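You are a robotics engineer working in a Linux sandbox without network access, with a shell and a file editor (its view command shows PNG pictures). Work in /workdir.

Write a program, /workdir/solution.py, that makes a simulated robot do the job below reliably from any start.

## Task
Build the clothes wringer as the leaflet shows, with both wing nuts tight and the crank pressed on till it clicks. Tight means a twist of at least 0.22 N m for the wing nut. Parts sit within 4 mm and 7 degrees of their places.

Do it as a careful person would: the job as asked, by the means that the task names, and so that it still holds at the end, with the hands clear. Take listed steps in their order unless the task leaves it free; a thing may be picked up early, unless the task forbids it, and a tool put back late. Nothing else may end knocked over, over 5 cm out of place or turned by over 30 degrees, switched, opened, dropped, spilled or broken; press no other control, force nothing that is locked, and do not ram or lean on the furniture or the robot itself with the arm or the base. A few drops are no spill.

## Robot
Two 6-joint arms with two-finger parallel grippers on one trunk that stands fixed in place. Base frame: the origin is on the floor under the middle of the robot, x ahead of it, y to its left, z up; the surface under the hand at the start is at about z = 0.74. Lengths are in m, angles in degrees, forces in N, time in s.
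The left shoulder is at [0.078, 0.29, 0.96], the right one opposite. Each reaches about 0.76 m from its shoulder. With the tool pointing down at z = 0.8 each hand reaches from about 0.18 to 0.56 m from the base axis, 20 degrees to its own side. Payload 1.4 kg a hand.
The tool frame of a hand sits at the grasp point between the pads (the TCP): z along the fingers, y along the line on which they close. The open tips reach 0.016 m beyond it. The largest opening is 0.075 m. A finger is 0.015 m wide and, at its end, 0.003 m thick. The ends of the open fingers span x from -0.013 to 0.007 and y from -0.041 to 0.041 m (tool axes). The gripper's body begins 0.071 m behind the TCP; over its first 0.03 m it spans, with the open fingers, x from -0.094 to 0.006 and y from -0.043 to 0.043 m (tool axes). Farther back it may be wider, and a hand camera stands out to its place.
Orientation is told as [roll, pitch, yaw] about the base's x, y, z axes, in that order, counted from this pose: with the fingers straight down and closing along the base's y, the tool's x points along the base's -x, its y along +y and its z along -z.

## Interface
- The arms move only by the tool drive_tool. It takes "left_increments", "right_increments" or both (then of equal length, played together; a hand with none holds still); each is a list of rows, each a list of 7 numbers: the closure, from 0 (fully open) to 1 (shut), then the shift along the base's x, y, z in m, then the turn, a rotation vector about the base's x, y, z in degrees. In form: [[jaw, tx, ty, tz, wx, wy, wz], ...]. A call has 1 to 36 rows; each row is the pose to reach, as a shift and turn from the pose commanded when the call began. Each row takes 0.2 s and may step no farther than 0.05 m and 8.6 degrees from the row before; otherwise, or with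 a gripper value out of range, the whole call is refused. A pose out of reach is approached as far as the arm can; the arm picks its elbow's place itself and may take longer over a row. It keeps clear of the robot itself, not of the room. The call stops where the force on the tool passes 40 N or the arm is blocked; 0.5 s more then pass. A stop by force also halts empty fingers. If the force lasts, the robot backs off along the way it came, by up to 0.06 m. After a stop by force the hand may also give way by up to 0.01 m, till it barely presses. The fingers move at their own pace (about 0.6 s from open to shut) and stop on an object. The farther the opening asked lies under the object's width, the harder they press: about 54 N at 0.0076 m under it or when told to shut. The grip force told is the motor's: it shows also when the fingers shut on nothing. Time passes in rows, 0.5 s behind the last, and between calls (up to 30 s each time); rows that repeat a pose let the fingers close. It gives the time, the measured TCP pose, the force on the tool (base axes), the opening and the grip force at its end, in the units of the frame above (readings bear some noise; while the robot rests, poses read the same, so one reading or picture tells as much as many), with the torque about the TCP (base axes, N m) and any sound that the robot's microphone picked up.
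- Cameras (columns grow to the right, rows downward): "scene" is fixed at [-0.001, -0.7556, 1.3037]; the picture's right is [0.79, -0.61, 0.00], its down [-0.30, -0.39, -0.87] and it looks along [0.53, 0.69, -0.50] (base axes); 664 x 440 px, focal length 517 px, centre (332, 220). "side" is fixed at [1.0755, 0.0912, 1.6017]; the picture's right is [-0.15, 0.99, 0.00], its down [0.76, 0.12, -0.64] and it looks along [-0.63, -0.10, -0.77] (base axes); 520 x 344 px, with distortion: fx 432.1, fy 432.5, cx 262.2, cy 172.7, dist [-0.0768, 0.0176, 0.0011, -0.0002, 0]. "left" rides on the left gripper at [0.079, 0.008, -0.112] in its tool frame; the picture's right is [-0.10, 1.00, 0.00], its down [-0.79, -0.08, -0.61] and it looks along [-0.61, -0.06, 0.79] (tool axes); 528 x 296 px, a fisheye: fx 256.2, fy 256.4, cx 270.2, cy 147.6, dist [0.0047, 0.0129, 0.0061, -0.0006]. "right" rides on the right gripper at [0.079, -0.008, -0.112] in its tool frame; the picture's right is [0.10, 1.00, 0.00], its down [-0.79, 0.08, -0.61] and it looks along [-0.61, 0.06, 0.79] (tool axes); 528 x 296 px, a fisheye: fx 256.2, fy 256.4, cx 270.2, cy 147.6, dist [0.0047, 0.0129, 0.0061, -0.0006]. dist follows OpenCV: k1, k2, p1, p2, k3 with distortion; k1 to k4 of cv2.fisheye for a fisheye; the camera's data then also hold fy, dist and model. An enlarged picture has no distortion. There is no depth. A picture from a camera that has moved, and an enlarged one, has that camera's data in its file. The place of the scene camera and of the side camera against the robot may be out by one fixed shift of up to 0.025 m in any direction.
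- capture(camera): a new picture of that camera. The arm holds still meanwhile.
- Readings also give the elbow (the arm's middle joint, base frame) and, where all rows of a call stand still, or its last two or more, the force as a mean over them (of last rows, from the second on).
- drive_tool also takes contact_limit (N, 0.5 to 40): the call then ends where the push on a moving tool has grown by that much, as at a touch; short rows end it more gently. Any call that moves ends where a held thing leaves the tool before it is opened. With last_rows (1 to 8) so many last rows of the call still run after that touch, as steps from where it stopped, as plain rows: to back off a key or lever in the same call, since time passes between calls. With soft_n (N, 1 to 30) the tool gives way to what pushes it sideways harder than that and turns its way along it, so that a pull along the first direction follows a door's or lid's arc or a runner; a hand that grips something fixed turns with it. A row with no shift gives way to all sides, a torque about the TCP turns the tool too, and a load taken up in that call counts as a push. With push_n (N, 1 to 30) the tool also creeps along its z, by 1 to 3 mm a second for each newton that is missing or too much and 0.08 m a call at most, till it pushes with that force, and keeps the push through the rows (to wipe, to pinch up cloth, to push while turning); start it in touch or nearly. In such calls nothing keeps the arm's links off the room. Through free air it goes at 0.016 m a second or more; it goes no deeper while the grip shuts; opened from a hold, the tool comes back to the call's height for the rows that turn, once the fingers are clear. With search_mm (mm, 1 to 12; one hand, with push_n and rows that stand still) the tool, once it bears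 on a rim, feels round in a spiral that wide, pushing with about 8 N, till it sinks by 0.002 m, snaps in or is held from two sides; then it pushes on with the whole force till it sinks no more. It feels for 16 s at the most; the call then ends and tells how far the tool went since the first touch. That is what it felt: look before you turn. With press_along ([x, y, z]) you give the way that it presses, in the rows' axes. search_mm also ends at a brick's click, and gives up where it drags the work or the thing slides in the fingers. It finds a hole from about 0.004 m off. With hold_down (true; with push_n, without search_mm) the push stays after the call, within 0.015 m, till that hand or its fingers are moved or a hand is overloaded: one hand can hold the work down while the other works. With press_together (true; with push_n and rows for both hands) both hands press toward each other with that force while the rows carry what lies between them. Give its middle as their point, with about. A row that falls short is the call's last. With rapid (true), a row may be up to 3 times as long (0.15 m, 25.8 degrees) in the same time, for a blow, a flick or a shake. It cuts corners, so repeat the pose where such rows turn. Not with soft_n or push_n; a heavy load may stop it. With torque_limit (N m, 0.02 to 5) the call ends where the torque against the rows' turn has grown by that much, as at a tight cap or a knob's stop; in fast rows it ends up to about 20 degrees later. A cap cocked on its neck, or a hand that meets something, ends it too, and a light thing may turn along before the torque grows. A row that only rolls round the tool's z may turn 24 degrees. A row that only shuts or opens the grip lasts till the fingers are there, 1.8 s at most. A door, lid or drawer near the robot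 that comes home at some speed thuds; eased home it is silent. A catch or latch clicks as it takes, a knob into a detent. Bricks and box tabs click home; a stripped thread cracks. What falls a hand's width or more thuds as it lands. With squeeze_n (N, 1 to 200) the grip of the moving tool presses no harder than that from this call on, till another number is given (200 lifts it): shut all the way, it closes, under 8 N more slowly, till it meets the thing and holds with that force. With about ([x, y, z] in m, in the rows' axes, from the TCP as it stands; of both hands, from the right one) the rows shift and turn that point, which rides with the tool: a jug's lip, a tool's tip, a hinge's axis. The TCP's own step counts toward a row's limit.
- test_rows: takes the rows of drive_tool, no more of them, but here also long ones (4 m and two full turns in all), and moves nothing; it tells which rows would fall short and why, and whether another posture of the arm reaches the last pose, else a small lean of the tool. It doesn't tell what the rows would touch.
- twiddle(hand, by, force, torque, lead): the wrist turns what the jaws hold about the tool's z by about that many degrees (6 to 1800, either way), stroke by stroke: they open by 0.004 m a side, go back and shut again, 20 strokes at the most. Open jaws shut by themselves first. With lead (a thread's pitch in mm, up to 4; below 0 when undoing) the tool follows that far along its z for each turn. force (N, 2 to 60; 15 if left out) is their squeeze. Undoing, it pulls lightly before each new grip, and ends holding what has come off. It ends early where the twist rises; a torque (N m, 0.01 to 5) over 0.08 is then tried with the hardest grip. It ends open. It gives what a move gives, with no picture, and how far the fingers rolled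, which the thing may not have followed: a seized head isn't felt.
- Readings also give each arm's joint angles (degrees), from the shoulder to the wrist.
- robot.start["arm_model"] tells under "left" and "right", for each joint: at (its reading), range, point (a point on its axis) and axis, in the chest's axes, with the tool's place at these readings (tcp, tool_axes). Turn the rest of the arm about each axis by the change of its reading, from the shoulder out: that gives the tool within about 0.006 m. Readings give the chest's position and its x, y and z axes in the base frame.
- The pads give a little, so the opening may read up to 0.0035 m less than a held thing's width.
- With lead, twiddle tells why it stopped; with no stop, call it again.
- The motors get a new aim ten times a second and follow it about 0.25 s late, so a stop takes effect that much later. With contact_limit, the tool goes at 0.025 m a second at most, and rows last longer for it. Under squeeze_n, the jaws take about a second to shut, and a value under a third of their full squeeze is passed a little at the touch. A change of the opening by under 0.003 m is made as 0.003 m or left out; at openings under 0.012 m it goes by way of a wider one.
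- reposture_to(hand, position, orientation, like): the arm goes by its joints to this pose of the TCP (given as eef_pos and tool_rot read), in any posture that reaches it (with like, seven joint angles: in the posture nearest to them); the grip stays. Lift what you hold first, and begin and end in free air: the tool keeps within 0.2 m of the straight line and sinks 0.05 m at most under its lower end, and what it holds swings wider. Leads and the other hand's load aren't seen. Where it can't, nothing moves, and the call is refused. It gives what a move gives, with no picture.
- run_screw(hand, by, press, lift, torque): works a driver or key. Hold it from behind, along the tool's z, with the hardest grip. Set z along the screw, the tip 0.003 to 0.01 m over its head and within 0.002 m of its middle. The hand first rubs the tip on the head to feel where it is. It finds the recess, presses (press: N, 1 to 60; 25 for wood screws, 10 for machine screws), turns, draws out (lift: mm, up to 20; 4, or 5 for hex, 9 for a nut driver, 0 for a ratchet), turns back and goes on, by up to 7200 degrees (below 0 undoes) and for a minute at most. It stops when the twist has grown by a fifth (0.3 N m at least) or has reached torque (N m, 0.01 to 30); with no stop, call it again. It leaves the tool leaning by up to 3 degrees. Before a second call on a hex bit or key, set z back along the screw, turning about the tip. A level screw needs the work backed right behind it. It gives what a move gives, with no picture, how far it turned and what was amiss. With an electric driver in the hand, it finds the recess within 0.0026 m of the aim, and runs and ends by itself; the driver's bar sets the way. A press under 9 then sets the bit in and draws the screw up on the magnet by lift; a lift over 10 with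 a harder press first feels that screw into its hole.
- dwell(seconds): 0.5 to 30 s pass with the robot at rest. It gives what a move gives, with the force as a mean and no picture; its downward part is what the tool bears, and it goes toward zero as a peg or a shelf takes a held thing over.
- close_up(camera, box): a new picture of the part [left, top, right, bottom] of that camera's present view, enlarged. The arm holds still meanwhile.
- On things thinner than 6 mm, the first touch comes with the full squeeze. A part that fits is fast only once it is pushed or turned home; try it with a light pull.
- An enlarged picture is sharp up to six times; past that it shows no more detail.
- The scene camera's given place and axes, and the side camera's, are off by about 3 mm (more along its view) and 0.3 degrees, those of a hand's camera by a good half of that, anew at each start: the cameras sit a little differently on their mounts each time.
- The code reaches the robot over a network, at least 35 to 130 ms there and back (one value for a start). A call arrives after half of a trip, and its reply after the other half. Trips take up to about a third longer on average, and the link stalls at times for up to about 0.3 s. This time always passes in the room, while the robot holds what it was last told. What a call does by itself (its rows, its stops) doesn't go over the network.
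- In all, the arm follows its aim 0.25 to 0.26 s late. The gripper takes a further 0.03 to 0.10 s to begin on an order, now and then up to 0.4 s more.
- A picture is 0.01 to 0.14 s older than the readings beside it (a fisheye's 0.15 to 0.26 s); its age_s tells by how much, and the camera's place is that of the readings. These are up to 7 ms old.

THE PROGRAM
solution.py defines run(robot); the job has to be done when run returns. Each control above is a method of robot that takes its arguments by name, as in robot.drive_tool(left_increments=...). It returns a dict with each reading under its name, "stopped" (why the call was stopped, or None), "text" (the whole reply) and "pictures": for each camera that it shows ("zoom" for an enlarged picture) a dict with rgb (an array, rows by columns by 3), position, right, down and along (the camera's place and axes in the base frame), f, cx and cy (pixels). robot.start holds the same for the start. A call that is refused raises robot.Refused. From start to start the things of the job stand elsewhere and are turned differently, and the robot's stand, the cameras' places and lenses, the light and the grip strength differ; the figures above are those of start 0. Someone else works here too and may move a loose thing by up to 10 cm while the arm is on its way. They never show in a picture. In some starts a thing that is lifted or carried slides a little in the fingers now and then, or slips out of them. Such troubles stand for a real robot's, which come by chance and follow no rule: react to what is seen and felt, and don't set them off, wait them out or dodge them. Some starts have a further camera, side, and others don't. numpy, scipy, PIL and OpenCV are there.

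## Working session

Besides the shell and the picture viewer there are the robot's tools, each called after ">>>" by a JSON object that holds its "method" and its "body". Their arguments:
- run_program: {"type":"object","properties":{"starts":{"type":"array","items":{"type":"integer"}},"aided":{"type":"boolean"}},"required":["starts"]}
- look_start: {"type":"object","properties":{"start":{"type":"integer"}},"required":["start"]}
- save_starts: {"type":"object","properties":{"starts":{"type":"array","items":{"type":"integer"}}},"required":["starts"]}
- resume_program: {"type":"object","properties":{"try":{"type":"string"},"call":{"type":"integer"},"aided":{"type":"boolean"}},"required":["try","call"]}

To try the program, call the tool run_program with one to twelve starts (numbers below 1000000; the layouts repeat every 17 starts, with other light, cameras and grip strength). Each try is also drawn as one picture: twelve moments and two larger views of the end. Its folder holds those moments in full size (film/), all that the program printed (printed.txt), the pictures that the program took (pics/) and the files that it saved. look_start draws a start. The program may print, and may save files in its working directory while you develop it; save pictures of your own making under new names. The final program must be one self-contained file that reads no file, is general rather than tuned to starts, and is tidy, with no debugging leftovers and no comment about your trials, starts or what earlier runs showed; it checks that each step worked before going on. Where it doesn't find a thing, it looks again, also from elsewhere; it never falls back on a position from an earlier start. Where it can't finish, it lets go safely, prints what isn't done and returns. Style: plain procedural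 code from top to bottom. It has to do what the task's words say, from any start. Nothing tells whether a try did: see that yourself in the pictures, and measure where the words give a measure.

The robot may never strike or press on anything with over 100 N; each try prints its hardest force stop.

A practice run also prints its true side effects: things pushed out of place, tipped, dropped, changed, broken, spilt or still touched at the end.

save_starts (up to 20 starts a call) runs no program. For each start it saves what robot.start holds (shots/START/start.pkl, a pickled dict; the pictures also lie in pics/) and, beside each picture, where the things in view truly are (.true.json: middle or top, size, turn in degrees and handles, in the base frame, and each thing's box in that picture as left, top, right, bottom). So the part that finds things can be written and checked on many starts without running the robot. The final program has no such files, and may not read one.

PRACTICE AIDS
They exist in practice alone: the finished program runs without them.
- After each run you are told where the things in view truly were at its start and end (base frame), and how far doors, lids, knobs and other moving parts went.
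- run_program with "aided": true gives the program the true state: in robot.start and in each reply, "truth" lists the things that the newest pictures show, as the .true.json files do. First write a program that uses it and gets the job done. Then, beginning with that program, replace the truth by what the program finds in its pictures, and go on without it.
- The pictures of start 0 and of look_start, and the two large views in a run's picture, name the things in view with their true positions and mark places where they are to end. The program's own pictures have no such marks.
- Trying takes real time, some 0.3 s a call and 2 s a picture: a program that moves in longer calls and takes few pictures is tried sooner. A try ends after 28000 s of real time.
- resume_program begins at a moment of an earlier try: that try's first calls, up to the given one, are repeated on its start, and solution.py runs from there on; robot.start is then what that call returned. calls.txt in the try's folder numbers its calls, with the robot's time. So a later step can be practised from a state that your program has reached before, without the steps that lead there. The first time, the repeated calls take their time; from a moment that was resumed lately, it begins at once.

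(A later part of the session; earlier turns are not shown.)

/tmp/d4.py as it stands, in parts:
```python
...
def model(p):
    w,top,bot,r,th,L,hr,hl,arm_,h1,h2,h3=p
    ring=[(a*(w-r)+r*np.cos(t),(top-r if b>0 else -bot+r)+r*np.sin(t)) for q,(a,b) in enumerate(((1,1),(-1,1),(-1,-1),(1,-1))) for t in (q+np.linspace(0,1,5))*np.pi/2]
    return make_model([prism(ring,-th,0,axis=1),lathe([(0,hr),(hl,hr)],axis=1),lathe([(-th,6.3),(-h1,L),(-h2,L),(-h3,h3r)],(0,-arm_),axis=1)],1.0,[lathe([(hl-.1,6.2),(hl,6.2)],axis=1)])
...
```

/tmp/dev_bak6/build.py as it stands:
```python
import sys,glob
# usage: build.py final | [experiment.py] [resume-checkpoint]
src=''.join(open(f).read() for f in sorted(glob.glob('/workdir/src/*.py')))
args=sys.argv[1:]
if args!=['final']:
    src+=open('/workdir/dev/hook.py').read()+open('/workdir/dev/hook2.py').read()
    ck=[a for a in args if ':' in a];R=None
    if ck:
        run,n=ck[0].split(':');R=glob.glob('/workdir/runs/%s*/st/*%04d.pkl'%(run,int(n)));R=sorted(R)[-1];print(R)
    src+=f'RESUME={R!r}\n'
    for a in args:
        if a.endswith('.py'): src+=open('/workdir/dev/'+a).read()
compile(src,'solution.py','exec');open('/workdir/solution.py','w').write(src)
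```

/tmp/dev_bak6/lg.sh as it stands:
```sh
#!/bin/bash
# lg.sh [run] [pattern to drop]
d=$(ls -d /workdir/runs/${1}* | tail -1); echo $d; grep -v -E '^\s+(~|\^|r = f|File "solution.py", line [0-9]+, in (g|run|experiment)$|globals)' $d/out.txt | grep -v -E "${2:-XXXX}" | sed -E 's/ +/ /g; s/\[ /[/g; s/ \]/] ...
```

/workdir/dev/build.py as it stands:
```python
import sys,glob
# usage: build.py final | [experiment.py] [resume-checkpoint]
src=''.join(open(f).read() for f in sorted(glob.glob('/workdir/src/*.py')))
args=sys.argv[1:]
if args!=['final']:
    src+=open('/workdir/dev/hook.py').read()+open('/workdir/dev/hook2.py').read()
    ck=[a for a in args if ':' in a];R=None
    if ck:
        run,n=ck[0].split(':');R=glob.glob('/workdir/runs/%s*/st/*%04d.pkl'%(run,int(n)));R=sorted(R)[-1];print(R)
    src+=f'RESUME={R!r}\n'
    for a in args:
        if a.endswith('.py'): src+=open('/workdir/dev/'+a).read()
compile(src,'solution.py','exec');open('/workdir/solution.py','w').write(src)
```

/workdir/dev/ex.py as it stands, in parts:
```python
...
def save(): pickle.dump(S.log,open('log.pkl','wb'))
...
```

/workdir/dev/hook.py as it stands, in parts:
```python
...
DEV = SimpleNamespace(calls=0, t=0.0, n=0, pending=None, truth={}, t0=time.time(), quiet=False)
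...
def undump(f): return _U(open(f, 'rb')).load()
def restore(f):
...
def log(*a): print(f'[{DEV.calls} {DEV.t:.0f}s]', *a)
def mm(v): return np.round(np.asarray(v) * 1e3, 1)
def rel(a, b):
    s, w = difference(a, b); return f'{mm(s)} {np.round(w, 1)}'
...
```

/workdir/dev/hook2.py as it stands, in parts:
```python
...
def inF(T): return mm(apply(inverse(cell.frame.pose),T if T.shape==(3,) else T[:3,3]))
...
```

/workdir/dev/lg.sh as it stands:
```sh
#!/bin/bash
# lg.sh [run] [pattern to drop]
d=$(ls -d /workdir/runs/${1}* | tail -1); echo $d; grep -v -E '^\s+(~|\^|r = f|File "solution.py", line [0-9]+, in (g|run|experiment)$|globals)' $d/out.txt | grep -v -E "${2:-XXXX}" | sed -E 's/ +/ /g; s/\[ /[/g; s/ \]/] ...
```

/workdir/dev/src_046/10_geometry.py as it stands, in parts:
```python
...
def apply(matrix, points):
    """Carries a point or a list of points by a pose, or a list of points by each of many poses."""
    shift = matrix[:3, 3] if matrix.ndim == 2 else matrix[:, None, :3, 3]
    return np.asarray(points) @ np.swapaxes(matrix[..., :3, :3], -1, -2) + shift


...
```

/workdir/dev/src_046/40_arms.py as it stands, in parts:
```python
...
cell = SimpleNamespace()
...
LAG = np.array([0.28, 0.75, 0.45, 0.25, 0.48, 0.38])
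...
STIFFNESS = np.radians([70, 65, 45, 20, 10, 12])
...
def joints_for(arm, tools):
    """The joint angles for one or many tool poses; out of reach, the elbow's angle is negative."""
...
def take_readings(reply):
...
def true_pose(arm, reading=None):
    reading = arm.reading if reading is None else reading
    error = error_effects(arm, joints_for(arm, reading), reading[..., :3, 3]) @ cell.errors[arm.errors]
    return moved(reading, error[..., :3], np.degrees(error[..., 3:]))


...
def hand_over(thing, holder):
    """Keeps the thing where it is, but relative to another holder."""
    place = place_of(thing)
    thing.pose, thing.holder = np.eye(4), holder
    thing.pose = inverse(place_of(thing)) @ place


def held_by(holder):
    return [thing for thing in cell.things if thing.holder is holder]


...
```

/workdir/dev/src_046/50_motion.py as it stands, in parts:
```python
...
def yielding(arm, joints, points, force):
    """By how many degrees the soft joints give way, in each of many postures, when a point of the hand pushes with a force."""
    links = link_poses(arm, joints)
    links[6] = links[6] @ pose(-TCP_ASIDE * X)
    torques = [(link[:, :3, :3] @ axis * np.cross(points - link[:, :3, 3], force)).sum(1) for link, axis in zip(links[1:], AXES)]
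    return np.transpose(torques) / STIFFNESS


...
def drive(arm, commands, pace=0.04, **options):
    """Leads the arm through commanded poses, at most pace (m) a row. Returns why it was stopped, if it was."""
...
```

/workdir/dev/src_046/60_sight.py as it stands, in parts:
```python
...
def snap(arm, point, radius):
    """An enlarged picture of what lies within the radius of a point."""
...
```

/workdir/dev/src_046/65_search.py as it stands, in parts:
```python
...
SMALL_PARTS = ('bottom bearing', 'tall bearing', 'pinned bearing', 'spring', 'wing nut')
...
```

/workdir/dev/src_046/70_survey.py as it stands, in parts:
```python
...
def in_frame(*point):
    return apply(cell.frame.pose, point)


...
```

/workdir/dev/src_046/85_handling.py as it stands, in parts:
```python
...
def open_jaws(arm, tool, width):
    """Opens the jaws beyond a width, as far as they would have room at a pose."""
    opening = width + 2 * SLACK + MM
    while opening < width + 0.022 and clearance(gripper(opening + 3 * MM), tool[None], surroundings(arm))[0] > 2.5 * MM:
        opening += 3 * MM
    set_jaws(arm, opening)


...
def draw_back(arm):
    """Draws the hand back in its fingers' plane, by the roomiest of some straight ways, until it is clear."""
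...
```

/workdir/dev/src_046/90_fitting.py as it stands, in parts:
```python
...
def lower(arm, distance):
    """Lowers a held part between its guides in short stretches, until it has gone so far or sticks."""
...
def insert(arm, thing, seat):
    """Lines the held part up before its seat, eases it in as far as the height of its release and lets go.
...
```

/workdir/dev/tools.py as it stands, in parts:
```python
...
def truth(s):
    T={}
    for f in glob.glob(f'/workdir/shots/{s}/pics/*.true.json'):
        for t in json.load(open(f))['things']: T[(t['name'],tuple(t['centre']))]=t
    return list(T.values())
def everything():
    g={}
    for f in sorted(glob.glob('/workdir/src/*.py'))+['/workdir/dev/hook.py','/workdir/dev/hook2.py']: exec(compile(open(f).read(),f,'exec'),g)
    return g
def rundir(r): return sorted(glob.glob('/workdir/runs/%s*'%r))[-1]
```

View /workdir/v/s.png

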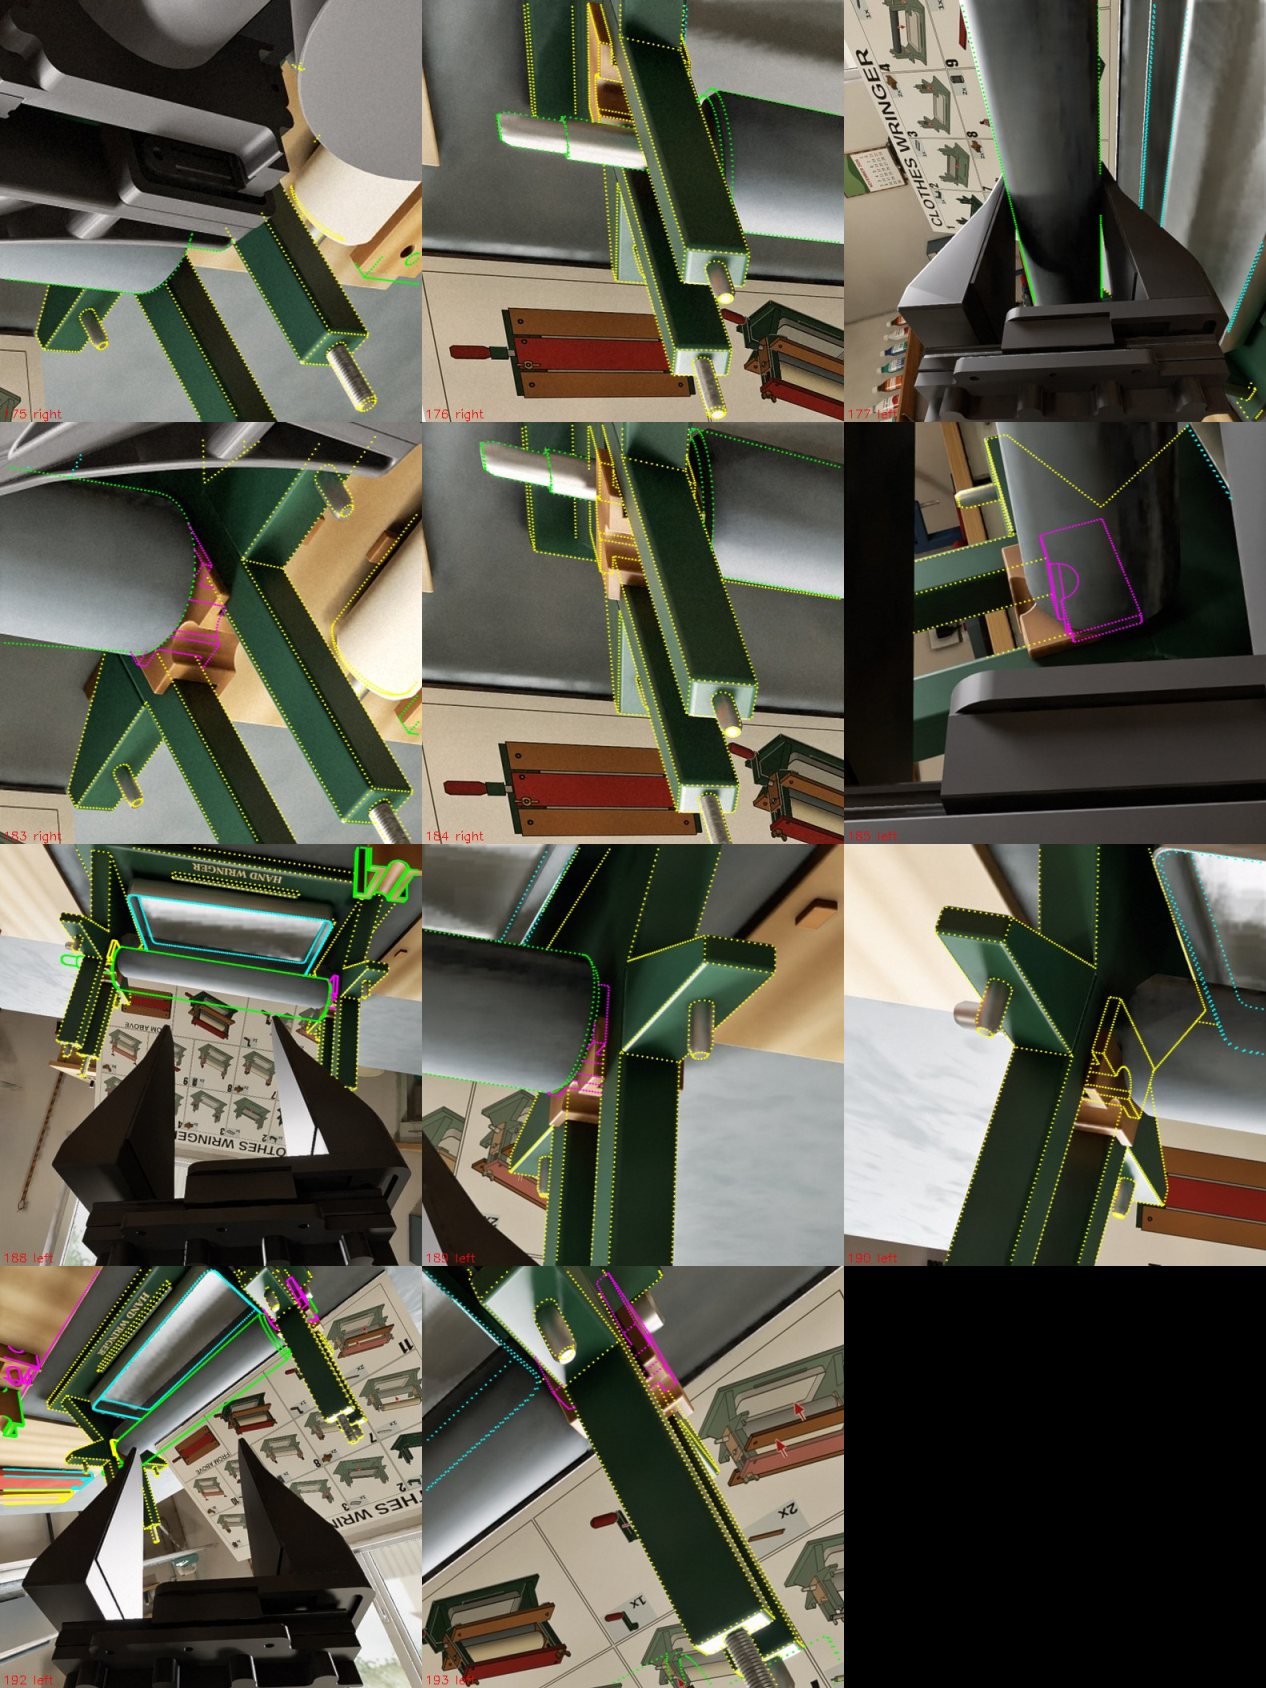

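```bash
cd /workdir; cat > /tmp/t.py <<'E'
import sys;sys.path.insert(0,'/workdir/dev')
from tools import *
g=everything();globals().update(g)
for run,ns in (('046_start45',(166,170,177,183)),):
  for n in ns:
    restore(rundir(run)+'/st/%04d.pkl'%n)
    a=cell.arms[0]
    print(n,'J',a.joints,'cmd',joints_for(a,a.command),'sent',joints_for(a,a.sent),'sag',a.sag,'F',a.force,a.torque,'w',a.width)
    print('   ',inF(true_pose(a)),rel(a.sent,a.reading),rel(a.sent,a.command),[ (t.kind,t.borne) for t in held_by(a)])
E
python3 /tmp/t.py; for r in 44 45 46 47 48 49 50 51 52 53 56 60; do dev/lg.sh 046_start$r " fit | settle " | grep -A14 "INSERT . grey" | grep -E "INSERT|L26|L0|sits" | cut -c1-120 | head -5; done
```

```text
166 J [ -49.17   41.28   80.12  -16.21   45.21 -107.11] cmd [ -48.86   43.13   82.26  -19.96   45.02 -106.98] sent [ -48.86   40.29   79.39  -23.23   45.8  -107.87] sag [ 0.04  0.95  1.45 -3.05  0.23  0.43] F [-1.1  0.  -2.9] [-0.05  0.03  0.02] w 0.0431
    [ -0.8 -24.1 208. ] [ 6.   0.8 43.6] [-7.3 -5.8  1. ] [ 6.3 -3.9 65.1] [-7.5 -6.   0.9] [('grey roller', 5.4)]
170 J [ -49.04   43.94   80.99  -19.91   45.08 -107.06] cmd [ -48.86   45.88   82.91  -23.36   45.02 -106.98] sent [ -48.86   43.03   80.1   -26.64   45.81 -107.86] sag [ 0.04  0.95  1.45 -3.05  0.23  0.43] F [-0.4 -1.2 -3.5] [-0.08  0.04  0.02] w 0.0431
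    [ -0.6 -23.6 187.6] [ 5.7 -0.6 42.7] [-7.1 -5.6  1. ] [ 7.3 -5.  64.3] [-7.5 -5.9  0.9] [('grey roller', 5.4)]
177 J [ -49.03   53.93   82.19  -30.85   44.94 -106.62] cmd [ -48.83   55.51   82.75  -33.64   44.91 -106.79] sent [ -48.83   52.67   80.14  -36.91   45.65 -107.67] sag [-0.04  0.87  1.14 -2.69  0.39  0.27] F [-3.   3.2 -1.6] [-0.09  0.01  0.05] w 0.0431
    [ -0.7 -23.2 112.8] [ 9.7 -4.6 52. ] [-8.  -6.2  1. ] [ 9.7 -7.9 61.7] [-7.4 -5.8  0.8] [('grey roller', 5.4)]
183 J [ -53.85   53.37   92.66  -39.34   50.4  -108.71] cmd [ -53.91   52.29   93.23  -40.32   50.51 -108.84] sent [ -53.91   52.29   93.23  -40.32   50.51 -108.84] sag [ 0.08  0.31  0.66 -1.78  0.04  0.26] F [ 1.8 -1.7 -3.3] [0.04 0.06 0.  ] w 0.051
    [-50.2 -14.1  87. ] [-0.3 -0.1 10.8] [-1.3 -0.9  0.1] [ 0. -0.  0.] [-0. -0. -0.] []
[202 383s] INSERT l grey roller [0. 0. 89.2] h1 tilt75 yaw2
[225 416s] M rl L26 [-2.8 -1. 113.6] [0.2 0.6 0.] v [0.4 0.5] F [-2. 1. -4.]
[233 426s] M rl L0 [-1.3 -0.1 88.5] [0.2 0.1 0.1] v [0.3 0.6] F 
[233 426s] sits True [[-1.6, -0.1, -0.4], [-1.0, -0.1, -1.1]]
[244 449s] INSERT l tall bearing [0. 126. 90.] h1 tilt61 yaw1
[156 285s] INSERT l grey roller [0. 0. 89.2] h1 tilt75 yaw3
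[177 315s] M rl L26 [1.1 -0.2 112.2] [-0.4 0.2 -0.8] v [0.4 0.4] F [-3. 3. -2.]
[185 326s] M rl L0 [0.9 3.3 71.8] [2.5 -0. 0.8] v [0.3 0.6] F 
[185 326s] sits False [[-0.8, 3.1, -12.0], [2.7, 3.4, -22.8]]
[190 338s] M l L0 [-2.5 2.5 75.] [-0.2 1.4 -1.] v [0.5 0.4] F 
[156 270s] INSERT l grey roller [0. 0. 89.2] h1 tilt75 yaw-3
[178 302s] M rl L26 [-1.8 0.3 116.1] [-0. 0.3 0.3] v [0.4 0.4] F [-2. 1. -4.]
[186 312s] M rl L0 [0.2 -0.9 88.8] [0.1 0.1 0.6] v [0.3 0.5] F 
[186 312s] sits True [[-1.1, -0.9, -0.2], [1.5, -0.9, -0.6]]
[198 335s] INSERT l tall bearing [0. 126. 90.] h11 tilt60 yaw-2
[146 259s] INSERT l grey roller [0. 0. 89.2] h1 tilt75 yaw-9
[167 289s] M rl L26 [-0.9 1.5 113.8] [-0.3 0.4 -0.1] v [0.5 0.5] F [-1. 1. -4.]
[175 300s] M rl L0 [0.5 1.3 88.5] [0.7 0.2 0.9] v [0.3 0.5] F 
[175 300s] sits True [[-1.4, 1.2, 0.8], [2.4, 1.3, -2.3]]
[187 322s] INSERT l tall bearing [0. 126. 90.] h1 tilt52 yaw1
[155 311s] INSERT l grey roller [0. 0. 89.2] h1 tilt60 yaw-11
[175 342s] M rl L26 [-4.8 0.7 114.2] [0.5 0.5 0.5] v [0.7 0.5] F [-0. -0. -2.]
[179 346s] M rl L26 [0.1 0.5 115.1] [0.1 0.1 0.1] v [0.6 0.4] F [0. -1. -3.]
[186 356s] M rl L0 [0. 0.1 89.1] [0.2 0.8 -0.2] v [0.6 1.3] F 
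[186 356s] sits True [[0.4, 0.1, 0.3], [-0.3, 0.1, -0.6]]
[164 304s] INSERT l grey roller [0. 0. 89.2] h1 tilt75 yaw-9
[185 335s] M rl L26 [-3.5 -0.5 113.6] [-0.4 0.5 -0.2] v [0.5 0.4] F [-3. 1. -3.]
[189 339s] M rl L26 [-0.9 0. 115.5] [-0.3 0. -0.] v [0.4 0.4] F [-2. 1. -2.]
[197 350s] M rl L0 [0.2 -0.6 89.6] [-0.1 -0.5 0.2] v [0.3 0.5] F 
[197 350s] sits True [[-0.2, -0.6, 0.2], [0.6, -0.6, 0.6]]
[180 314s] INSERT l grey roller [0. 0. 89.2] h1 tilt75 yaw-0
[202 347s] M rl L26 [-0.9 0.4 112.7] [-0.4 -0. -0.7] v [0.4 0.5] F [-2. -1. -3.]
[210 358s] M rl L0 [0. 1.1 88.2] [1. 0.4 0.4] v [0.3 0.6] F 
[210 358s] sits True [[-0.8, 1.0, 1.1], [0.9, 1.1, -3.2]]
[223 381s] INSERT l tall bearing [0. 126. 90.] h1 tilt60 yaw0
[163 291s] INSERT l grey roller [0. 0. 89.2] h1 tilt75 yaw-1
[189 327s] M rl L26 [-1.6 1.3 111.3] [0.5 0.6 -0.2] v [0.4 0.4] F [-2. 2. -3.]
[197 339s] M rl L0 [-0.7 1.4 88.2] [0.9 0.4 0.7] v [0.3 0.5] F 
[197 339s] sits True [[-2.2, 1.3, 1.1], [0.9, 1.4, -3.0]]
[144 250s] INSERT l grey roller [0. 0. 89.2] h1 tilt75 yaw1
[165 281s] M rl L26 [-2.5 0.3 114.7] [0.7 0.1 0.4] v [0.4 0.4] F [-3. 2. -3.]
[169 284s] M rl L26 [0.3 0.9 116.1] [-0.2 -0. -0.2] v [0.4 0.4] F [-3. 3. -3.]
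[177 296s] M rl L0 [0.3 1.6 88.4] [1. -0.7 0.6] v [0.3 0.5] F 
[177 296s] sits True [[-1.0, 1.5, 1.3], [1.5, 1.6, -3.0]]
[151 274s] INSERT l grey roller [0. 0. 89.2] h1 tilt75 yaw8
[171 306s] M rl L26 [-1.8 -0.1 114.1] [0.2 0.3 -0.3] v [0.9 0.9] F [-2. 1. -3.]
[178 318s] M rl L0 [-0.6 -1.7 88.5] [0.1 0.6 0.2] v [0.5 1.3] F 
[178 318s] sits True [[-1.1, -1.7, -0.5], [-0.1, -1.7, -0.9]]
[190 342s] INSERT l tall bearing [0. 126. 90.] h1 tilt58 yaw-2
[183 334s] INSERT l grey roller [0. 0. 89.2] h1 tilt75 yaw-1
[206 365s] M rl L26 [0.1 -0.4 114.3] [0.2 0. 0.2] v [0.4 0.5] F [-1. 1. -3.]
[214 375s] M rl L0 [-0.5 0.4 88.5] [-0.4 1.1 0.1] v [0.3 0.6] F 
[214 375s] sits True [[-0.7, 0.4, -1.6], [-0.4, 0.4, 0.2]]
[227 400s] INSERT l tall bearing [0. 126. 90.] h1 tilt50 yaw0
[146 270s] INSERT l grey roller [0. 0. 89.2] h1 tilt75 yaw-10
[165 301s] M rl L26 [-1.4 1.5 114.] [0.2 0.4 -0.6] v [0.9 0.4] F [-1. 1. -2.]
[168 304s] M rl L26 [-0.8 -0.8 115.7] [0.1 0.1 0.2] v [0.8 0.4] F [-1. 1. -3.]
[176 314s] M rl L0 [-1.1 -0.5 89.9] [1.2 0.3 0.8] v [0.5 0.4] F 
[176 314s] sits False [[-2.9, -0.5, 3.4], [0.7, -0.5, -1.9]]
```

```bash
cd /workdir; cat dev/x8.py; for r in 043 044 045; do dev/lg.sh $r " fit " | cut -c1-200 | head -20; done
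```

```text
def experiment(robot):
    take_readings(robot.start); DEV.calls = 168
    l, r = cell.arms
    log(inF(true_pose(l)), mm(l.width), l.force)
    for y in (0.126, -0.126): snap(r, in_frame(0, y, 0.09), 0.06)
/workdir/runs/043_start34
time_s: 288.1
left_eef_pos: [0.5541, -0.0124, 0.8431]
left_tool_rot: [-75.5, 2.5, 92.4]
left_wrist_force: [-2.5, 1.7, -1.9]
left_torque: [-0.16, 0.0, -0.17]
left_gripper_width: 0.043
left_finger_force: 53.8
left_joint angles: [39.5, 52.1, 0.0, 110.3, -53.4, 129.6, 105.0]
left_elbow: [0.2361, 0.1549, 1.122]
right_eef_pos: [0.4584, -0.1047, 1.0678]
right_tool_rot: [31.0, -27.2, 9.3]
right_wrist_force: [-1.4, -0.7, -0.4]
right_torque: [-0.02, 0.04, -0.01]
right_gripper_width: 0.0491
right_finger_force: 0.1
right_joint angles: [15.4, 23.0, 0.0, 63.2, 63.5, 62.0, 6.1]
right_elbow: [0.179, -0.2669, 1.203]
left joints allow a turn about the tool's z of: [220.0, -10.0]
chest position: [-0.0001, -0.0, 0.96]
/workdir/runs/044_start34
[169 0s] start tool [0.1 -23.7 95.7] 43.0 [-2.5 1.7 -1.9] [('bottom bearing', [555.0, 135.0, 820.0]), ('bottom bearing', [555.0, -115.0, 820.0]), ('grey roller', [556.0, -3.0, 837.0])]
[173 292s] unloaded tool [-0.8 -23.4 91.3] 43.0 [0.1 -0.1 2.4] [('bottom bearing', [555.0, 135.0, 820.0]), ('bottom bearing', [556.0, -115.0, 820.0]), ('grey roller', [556.0, -3.0, 836.0])]
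[177 295s] opened tool [-0.7 -23.6 91.8] 66.1 [0.1 -0.6 0.3] [('bottom bearing', [555.0, 135.0, 820.0]), ('bottom bearing', [556.0, -115.0, 820.0]), ('grey roller', [555.0, -3.0, 836.0])]
[181 298s] waited tool [-0.7 -23.6 91.8] 66.1 [0.1 -0.6 0.3] [('bottom bearing', [555.0, 135.0, 820.0]), ('bottom bearing', [555.0, -115.0, 820.0]), ('grey roller', [555.0, -3.0, 836.0])]
Traceback (most recent call last):
RuntimeError: the left arm fell short of its goal
[183 302s] END wall 25 cpu 2
/workdir/runs/045_start34
[168 0s] [-0.3 -23.8 93.1] 50.9 [-0.3 -0.1 0.6]
[170 0s] END wall 11 cpu 1
```

```bash
cd /workdir; cat > dev/x9.py <<'E'
def experiment(robot):
    take_readings(robot.start)
    l, r = cell.arms
    thing = held_by(l)[0]; seat = cell.seats[3]; seat.aside = np.zeros(3)
    def look(tag):
        snap(r, in_frame(0, -0.05, 0.09), 0.16)
        T = DEV.truth if isinstance(DEV.truth, list) else DEV.truth.get('things', [])
        log(tag, inF(true_pose(l)), mm(l.width), l.force, l.torque, [(t['name'][:6], mm(t['centre']).tolist()) for t in T if t['name'] in ('grey roller', 'bottom bearing', 'drip pan')])
    look('start')
    lower(l, 0.022); look('lowered')
    thing.borne = 0.0; drive(l, [l.command] * 2, 0.004); look('unloaded')
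    hand_over(thing, cell.frame); thing.pose = seat.place
    open_jaws(l, true_pose(l), thing.width); look('opened')
    real = drive
    def stepwise(arm, commands, pace=0.04, **k):
        for c in commands:
            log('  cmd', rel(c, arm.sent)); s = real(arm, [c], pace, **k); look('step')
        return s
    globals()['drive'] = stepwise
    draw_back(l); look('back')
E
python3 dev/build.py x9.py 046_start45:177; for r in 44 45 46 47 48 49 50 51 52 53 56 60; do n=$(grep -A200 "INSERT . grey" runs/046_start$r/out.txt | grep -m1 " sits" | sed -E 's/\[([0-9]+) .*/\1/'); python3 - <<E
import sys;sys.path.insert(0,'/workdir/dev')
from tools import *
g=everything();globals().update(g)
restore(rundir('046_start$r')+'/st/%04d.pkl'%$n);a=cell.arms[0];print($r,a.width,inF(true_pose(a)),a.sag)
E
done
```

```text
/workdir/runs/046_start45/st/0177.pkl
44 0.0664 [-47.7 -17.9  99.6] [ 0.01  0.33  0.17 -1.31 -0.    0.13]
45 0.051 [-50.4 -14.   87.3] [ 0.08  0.31  0.66 -1.78  0.04  0.26]
46 0.0667 [-39.3 -18.9  88.2] [-0.04  0.12  0.67 -1.34  0.05  0.29]
47 0.0666 [-53.5 -13.1  93.9] [-0.01 -0.04  0.31 -0.88  0.03  0.03]
48 0.0665 [-43.6 -10.1 116.1] [-0.11  0.31  0.26 -0.73  0.09 -0.04]
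49 0.0659 [-43.7  -8.4  87. ] [ 0.09  0.15  0.76 -1.56 -0.03  0.19]
50 0.0665 [-55.6 -15.5 100.5] [-0.03  0.24  0.38 -1.49 -0.06  0.12]
51 0.0516 [-58.2 -14.   92. ] [-0.04  0.33  0.41 -1.43  0.15 -0.08]
52 0.0659 [-52.9 -17.9  89.6] [ 0.06  0.08  0.7  -1.44 -0.05  0.19]
53 0.051 [-64.7 -16.8  91.3] [-0.04  0.03  0.44 -1.06  0.08 -0.35]
56 0.0506 [-45.7 -19.8  98. ] [-0.07  0.12  0.32 -1.15  0.09 -0.21]
60 0.0666 [-31.4 -17.1  93.1] [ 0.11  0.25  0.17 -1.24 -0.06  0.07]
```

>>> {"method": "resume_program", "body": {"try": "046_start45", "call": 177, "aided": true}}

```text
start 45: the program ran to its end; ended at 330 s after 21 calls; force stops 0; side effects: none; picture: runs/047_start45/film.png
truly, at the start (base frame, m): wringer frame middle [0.555, -0.09, 0.843], turned -90.0 degrees; drip pan middle [0.555, -0.327, 0.759], turned 0.0 degrees; bottom bearing middle [0.315, -0.143, 0.754], turned -34.0 degrees; tall bearing middle [0.445, 0.021, 0.77], turned -176.0 degrees; pinned bearing middle [0.387, -0.042, 0.764], turned 132.0 degrees; coil spring middle [0.369, -0.117, 0.763], turned -2.0 degrees; feed board middle [0.495, 0.285, 0.761], turned 0.0 degrees; bottom bearing middle [0.446, -0.064, 0.758], turned 180.0 degrees; tall bearing middle [0.423, -0.236, 0.77], turned -90.0 degrees; pinned bearing middle [0.423, -0.178, 0.764], turned -90.0 degrees; coil spring middle [0.311, -0.04, 0.755], turned 75.0 degrees; feed board middle [0.495, -0.518, 0.761], turned 0.0 degrees; grey roller middle [0.493, 0.126, 0.77], turned -90.0 degrees; cream roller middle [0.495, 0.206, 0.77], turned -90.0 degrees; red bridge middle [0.495, -0.435, 0.762], turned 0.0 degrees; wing nut middle [0.354, 0.02, 0.758], turned -90.0 degrees
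truly, at the end (base frame, m): wringer frame middle [0.555, -0.09, 0.843], turned -90.0 degrees; drip pan middle [0.555, -0.092, 0.766], turned 90.0 degrees; bottom bearing middle [0.556, 0.035, 0.82], turned 90.0 degrees; tall bearing middle [0.445, 0.021, 0.77], turned -176.0 degrees; pinned bearing middle [0.387, -0.042, 0.764], turned 132.0 degrees; coil spring middle [0.369, -0.117, 0.763], turned -2.0 degrees; feed board middle [0.495, 0.285, 0.761], turned 0.0 degrees; bottom bearing middle [0.555, -0.215, 0.82], turned 90.0 degrees; tall bearing middle [0.423, -0.236, 0.77], turned -90.0 degrees; pinned bearing middle [0.423, -0.178, 0.764], turned -90.0 degrees; coil spring middle [0.311, -0.04, 0.755], turned 75.0 degrees; feed board middle [0.495, -0.518, 0.761], turned 0.0 degrees; grey roller middle [0.555, -0.101, 0.83], turned 0.0 degrees; cream roller middle [0.495, 0.206, 0.77], turned -90.0 degrees; red bridge middle [0.495, -0.435, 0.762], turned 0.0 degrees; wing nut middle [0.354, 0.02, 0.758], turned -90.0 degrees
```

```bash
cd /workdir; dev/lg.sh 047 " fit " | cut -c1-260
```

```text
/workdir/runs/047_start45
[178 0s] start [-0.8 -22.9 113.2] 43.1 [-2.3 1.5 -3.9] [-0.04 0.05 0.] [('drip p', [555.0, -92.0, 766.0]), ('bottom', [555.0, 35.0, 820.0]), ('bottom', [555.0, -215.0, 820.0]), ('grey r', [556.0, -103.0, 852.0])]
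[181 319s] lowered [0.2 -21.7 96.3] 43.1 [-3.9 3. -2.] [0.02 0.05 0.26] [('drip p', [555.0, -92.0, 766.0]), ('bottom', [556.0, 35.0, 820.0]), ('bottom', [555.0, -215.0, 820.0]), ('grey r', [558.0, -101.0, 836.0])]
[183 323s] unloaded [-2.3 -21.6 87.2] 43.0 [-0.8 -2.1 1.6] [0.3 0.06 0.22] [('drip p', [555.0, -92.0, 766.0]), ('bottom', [556.0, 36.0, 820.0]), ('bottom', [555.0, -215.0, 820.0]), ('grey r', [556.0, -101.0, 830.0])]
[185 324s] opened [-2.3 -21.3 87.3] 66.0 [0. -0.8 1.2] [0.09 0.04 0.01] [('drip p', [555.0, -92.0, 766.0]), ('bottom', [556.0, 35.0, 820.0]), ('bottom', [555.0, -215.0, 820.0]), ('grey r', [556.0, -101.0, 830.0])]
[185 324s] cmd [-12.7 1.6 8.1] [-0.4 -1.2 0.8]
[187 325s] step [-11.5 -14.2 78.1] 66.0 [1.7 -2.5 -2.5] [0.05 0.03 -0.03] [('drip p', [555.0, -92.0, 766.0]), ('bottom', [556.0, 35.0, 820.0]), ('bottom', [555.0, -215.0, 820.0]), ('grey r', [556.0, -101.0, 830.0])]
[187 325s] cmd [-7.7 0.2 1.7] [-0.1 0.1 -0.]
[189 326s] step [-19. -13.9 79.8] 66.0 [1.6 -1.5 -1.2] [0.05 0.03 -0.04] [('drip p', [555.0, -92.0, 766.0]), ('bottom', [556.0, 35.0, 820.0]), ('bottom', [555.0, -215.0, 820.0]), ('grey r', [555.0, -101.0, 830.0])]
[189 326s] cmd [-7.7 0.2 1.7] [-0.1 0.1 -0.]
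[191 327s] step [-28.2 -14.7 81.3] 66.0 [2.4 -2. -1.] [0.04 0.04 -0.06] [('drip p', [555.0, -92.0, 766.0]), ('bottom', [556.0, 35.0, 820.0]), ('bottom', [555.0, -215.0, 820.0]), ('grey r', [555.0, -101.0, 830.0])]
[191 327s] cmd [-7.7 0.2 1.7] [-0.1 0.1 -0.]
[193 328s] step [-35.2 -13.1 83.6] 66.0 [3.2 -3.7 -3.] [0.1 0.07 -0.02] [('drip p', [555.0, -92.0, 766.0]), ('bottom', [556.0, 35.0, 820.0]), ('bottom', [555.0, -215.0, 820.0]), ('grey r', [555.0, -101.0, 830.0])]
[193 328s] cmd [-7.7 0.2 1.7] [-0.1 0.1 -0.]
[195 329s] step [-42.4 -12.7 87.6] 66.0 [2.6 -2.6 -2.2] [0.03 -0.01 0.03] [('drip p', [555.0, -92.0, 766.0]), ('bottom', [556.0, 35.0, 820.0]), ('bottom', [555.0, -215.0, 820.0]), ('grey r', [555.0, -101.0, 830.0])]
[195 329s] cmd [0. -0. 0.] [-0. -0. 0.]
[197 330s] step [-42.5 -12.6 87.3] 66.0 [1.5 -2.2 -1.3] [0.04 0. -0.03] [('drip p', [555.0, -92.0, 766.0]), ('bottom', [556.0, 35.0, 820.0]), ('bottom', [555.0, -215.0, 820.0]), ('grey r', [555.0, -101.0, 830.0])]
[198 330s] back [-42.5 -12.6 87.3] 66.0 [1.5 -2.2 -1.3] [0.04 0. -0.03] [('drip p', [555.0, -92.0, 766.0]), ('bottom', [556.0, 35.0, 820.0]), ('bottom', [555.0, -215.0, 820.0]), ('grey r', [555.0, -101.0, 830.0])]
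[198 330s] END wall 351 cpu 2
```

```bash
cd /workdir; cat > /tmp/t.py <<'E'
import sys;sys.path.insert(0,'/workdir/dev')
from tools import *
g=everything();globals().update(g)
R=[]
for d in sorted(glob.glob('/workdir/runs/046_*')):
    L=open(d+'/out.txt').read().split('\n')
    for l in L:
        if ' M ' in l and 'F [' in l and 'L0' not in l:
            n=int(l[1:].split()[0]);f=d+'/st/%04d.pkl'%n
            if not os.path.exists(f) or n>420: continue
            c=undump(f)['cell'];vars(cell).clear();vars(cell).update(c)
            for a in cell.arms:
                for t in held_by(a):
                    if t.kind in('grey roller','cream roller','tall bearing','bridge') and ('L112' in l or 'L67' in l or 'L26' in l or 'L99' in l or 'L25' in l):
                        y=yielding(a,a.joints[None],apply(a.reading@t.pose,t.model.centre)[None],t.borne*Z)[0]
                        R.append(np.r_[t.borne,y*STIFFNESS,joints_for(a,a.sent)-a.joints,a.play,a.joints])
R=np.array(R);np.save('/tmp/R.npy',R);print(len(R))
for j in range(6):
    A=np.c_[R[:,1+j],R[:,13+j],np.ones(len(R))];b=R[:,7+j];x=np.linalg.lstsq(A,b,rcond=None)[0]
    print(j,'stiff',round(np.degrees(1/x[0]),1),'lag',x[1].round(2),'off',x[2].round(2),'res',(A@x-b).std().round(2),'tau range',R[:,1+j].min().round(2),R[:,1+j].max().round(2))
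E
python3 /tmp/t.py
```

```text
132
0 stiff inf lag 0.14 off 0.14 res 0.09 tau range 0.0 0.0
1 stiff 97.7 lag 0.93 off -0.31 res 0.22 tau range -3.24 0.0
2 stiff 95.3 lag 0.54 off -0.12 res 0.31 tau range -2.3 0.0
3 stiff 11.4 lag 0.36 off -0.36 res 0.3 tau range -1.27 0.0
4 stiff 11.3 lag 0.19 off -0.19 res 0.21 tau range -0.4 0.44
5 stiff 14.2 lag 0.17 off -0.17 res 0.18 tau range -0.2 0.17/tmp/t.py:20: RuntimeWarning: divide by zero encountered in scalar divide
  print(j,'stiff',round(np.degrees(1/x[0]),1),'lag',x[1].round(2),'off',x[2].round(2),'res',(A@x-b).std().round(2),'tau range',R[:,1+j].min().round(2),R[:,1+j].max().round(2))
```

```bash
cd /workdir; cat > /tmp/t.py <<'E'
import sys;sys.path.insert(0,'/workdir/dev')
from tools import *
g=everything();globals().update(g)
R={};K=np.radians([80,80,80,10,10,10])
for d in sorted(glob.glob('/workdir/runs/046_*')):
    L=open(d+'/out.txt').read().split('\n');last=-9
    for l in L:
        if ' settle' in l: last=int(l[1:].split()[0])
        if ' M ' in l and 'F [' in l:
            n=int(l[1:].split()[0]);f=d+'/st/%04d.pkl'%n
            if not os.path.exists(f) or n-last>4 or last<0: continue
            last=-9
            c=undump(f)['cell'];vars(cell).clear();vars(cell).update(c)
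            for a in cell.arms:
                for t in held_by(a):
                    y=yielding(a,a.joints[None],apply(a.reading@t.pose,t.model.centre)[None],Z)[0]*STIFFNESS/K
                    R.setdefault(t.kind,[]).append(np.r_[y,joints_for(a,a.sent)-a.joints,a.play])
base=np.vstack([R[k] for k in R if k in SMALL_PARTS]);off=(base[:,6:12]-base[:,12:]*LAG).mean(0);print('off',off,(base[:,6:12]-base[:,12:]*LAG).std(0))
for k,v in R.items():
    v=np.array(v);b=v[:,6:12]-v[:,12:]*LAG-0*off;y=v[:,:6];w=(y*b).sum()/(y*y).sum();print(k,len(v),round(w,2),(b-w*y).std(0),(b-w*y).mean(0))
E
python3 /tmp/t.py
```

```text
off [ 0.01 -0.18 -0.03 -0.36  0.06 -0.01] [0.1  0.22 0.36 0.31 0.18 0.16]
drip pan 22 1.68 [0.07 0.25 0.36 0.4  0.15 0.11] [-0.03  0.07 -0.12 -0.08  0.08 -0.02]
bottom bearing 54 0.39 [0.11 0.19 0.31 0.27 0.17 0.12] [ 0.   -0.03  0.06 -0.05  0.05 -0.01]
grey roller 32 5.02 [0.09 0.25 0.21 0.34 0.23 0.2 ] [-0.04  0.15  0.08 -0.16  0.23  0.33]
tall bearing 75 0.47 [0.1  0.21 0.32 0.27 0.16 0.15] [-0.   -0.04  0.11 -0.07  0.04 -0.02]
cream roller 25 4.89 [0.08 0.32 0.35 0.4  0.19 0.16] [ 0.03  0.01  0.08 -0.1  -0.09 -0.04]
pinned bearing 53 0.35 [0.11 0.17 0.29 0.26 0.16 0.15] [ 0.01 -0.03 -0.01 -0.01  0.04 -0.01]
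spring 37 0.5 [0.09 0.25 0.31 0.28 0.16 0.17] [ 0.01  0.04  0.13 -0.1   0.05 -0.03]
bridge 45 1.51 [0.09 0.21 0.37 0.41 0.17 0.24] [ 0.01  0.    0.06 -0.08 -0.01  0.02]
wing nut 47 0.53 [0.09 0.29 0.5  0.43 0.2  0.2 ] [ 0.02 -0.08  0.15 -0.08 -0.1   0.05]
feed board 91 0.75 [0.53 0.6  0.53 1.54 2.35 0.88] [-0.2   0.18 -0.02 -0.13 -0.68 -0.22]
crank 30 0.94 [0.16 0.78 1.36 1.82 0.25 0.88] [-0.15 -0.03 -0.26 -0.03  0.1   0.3 ]
```

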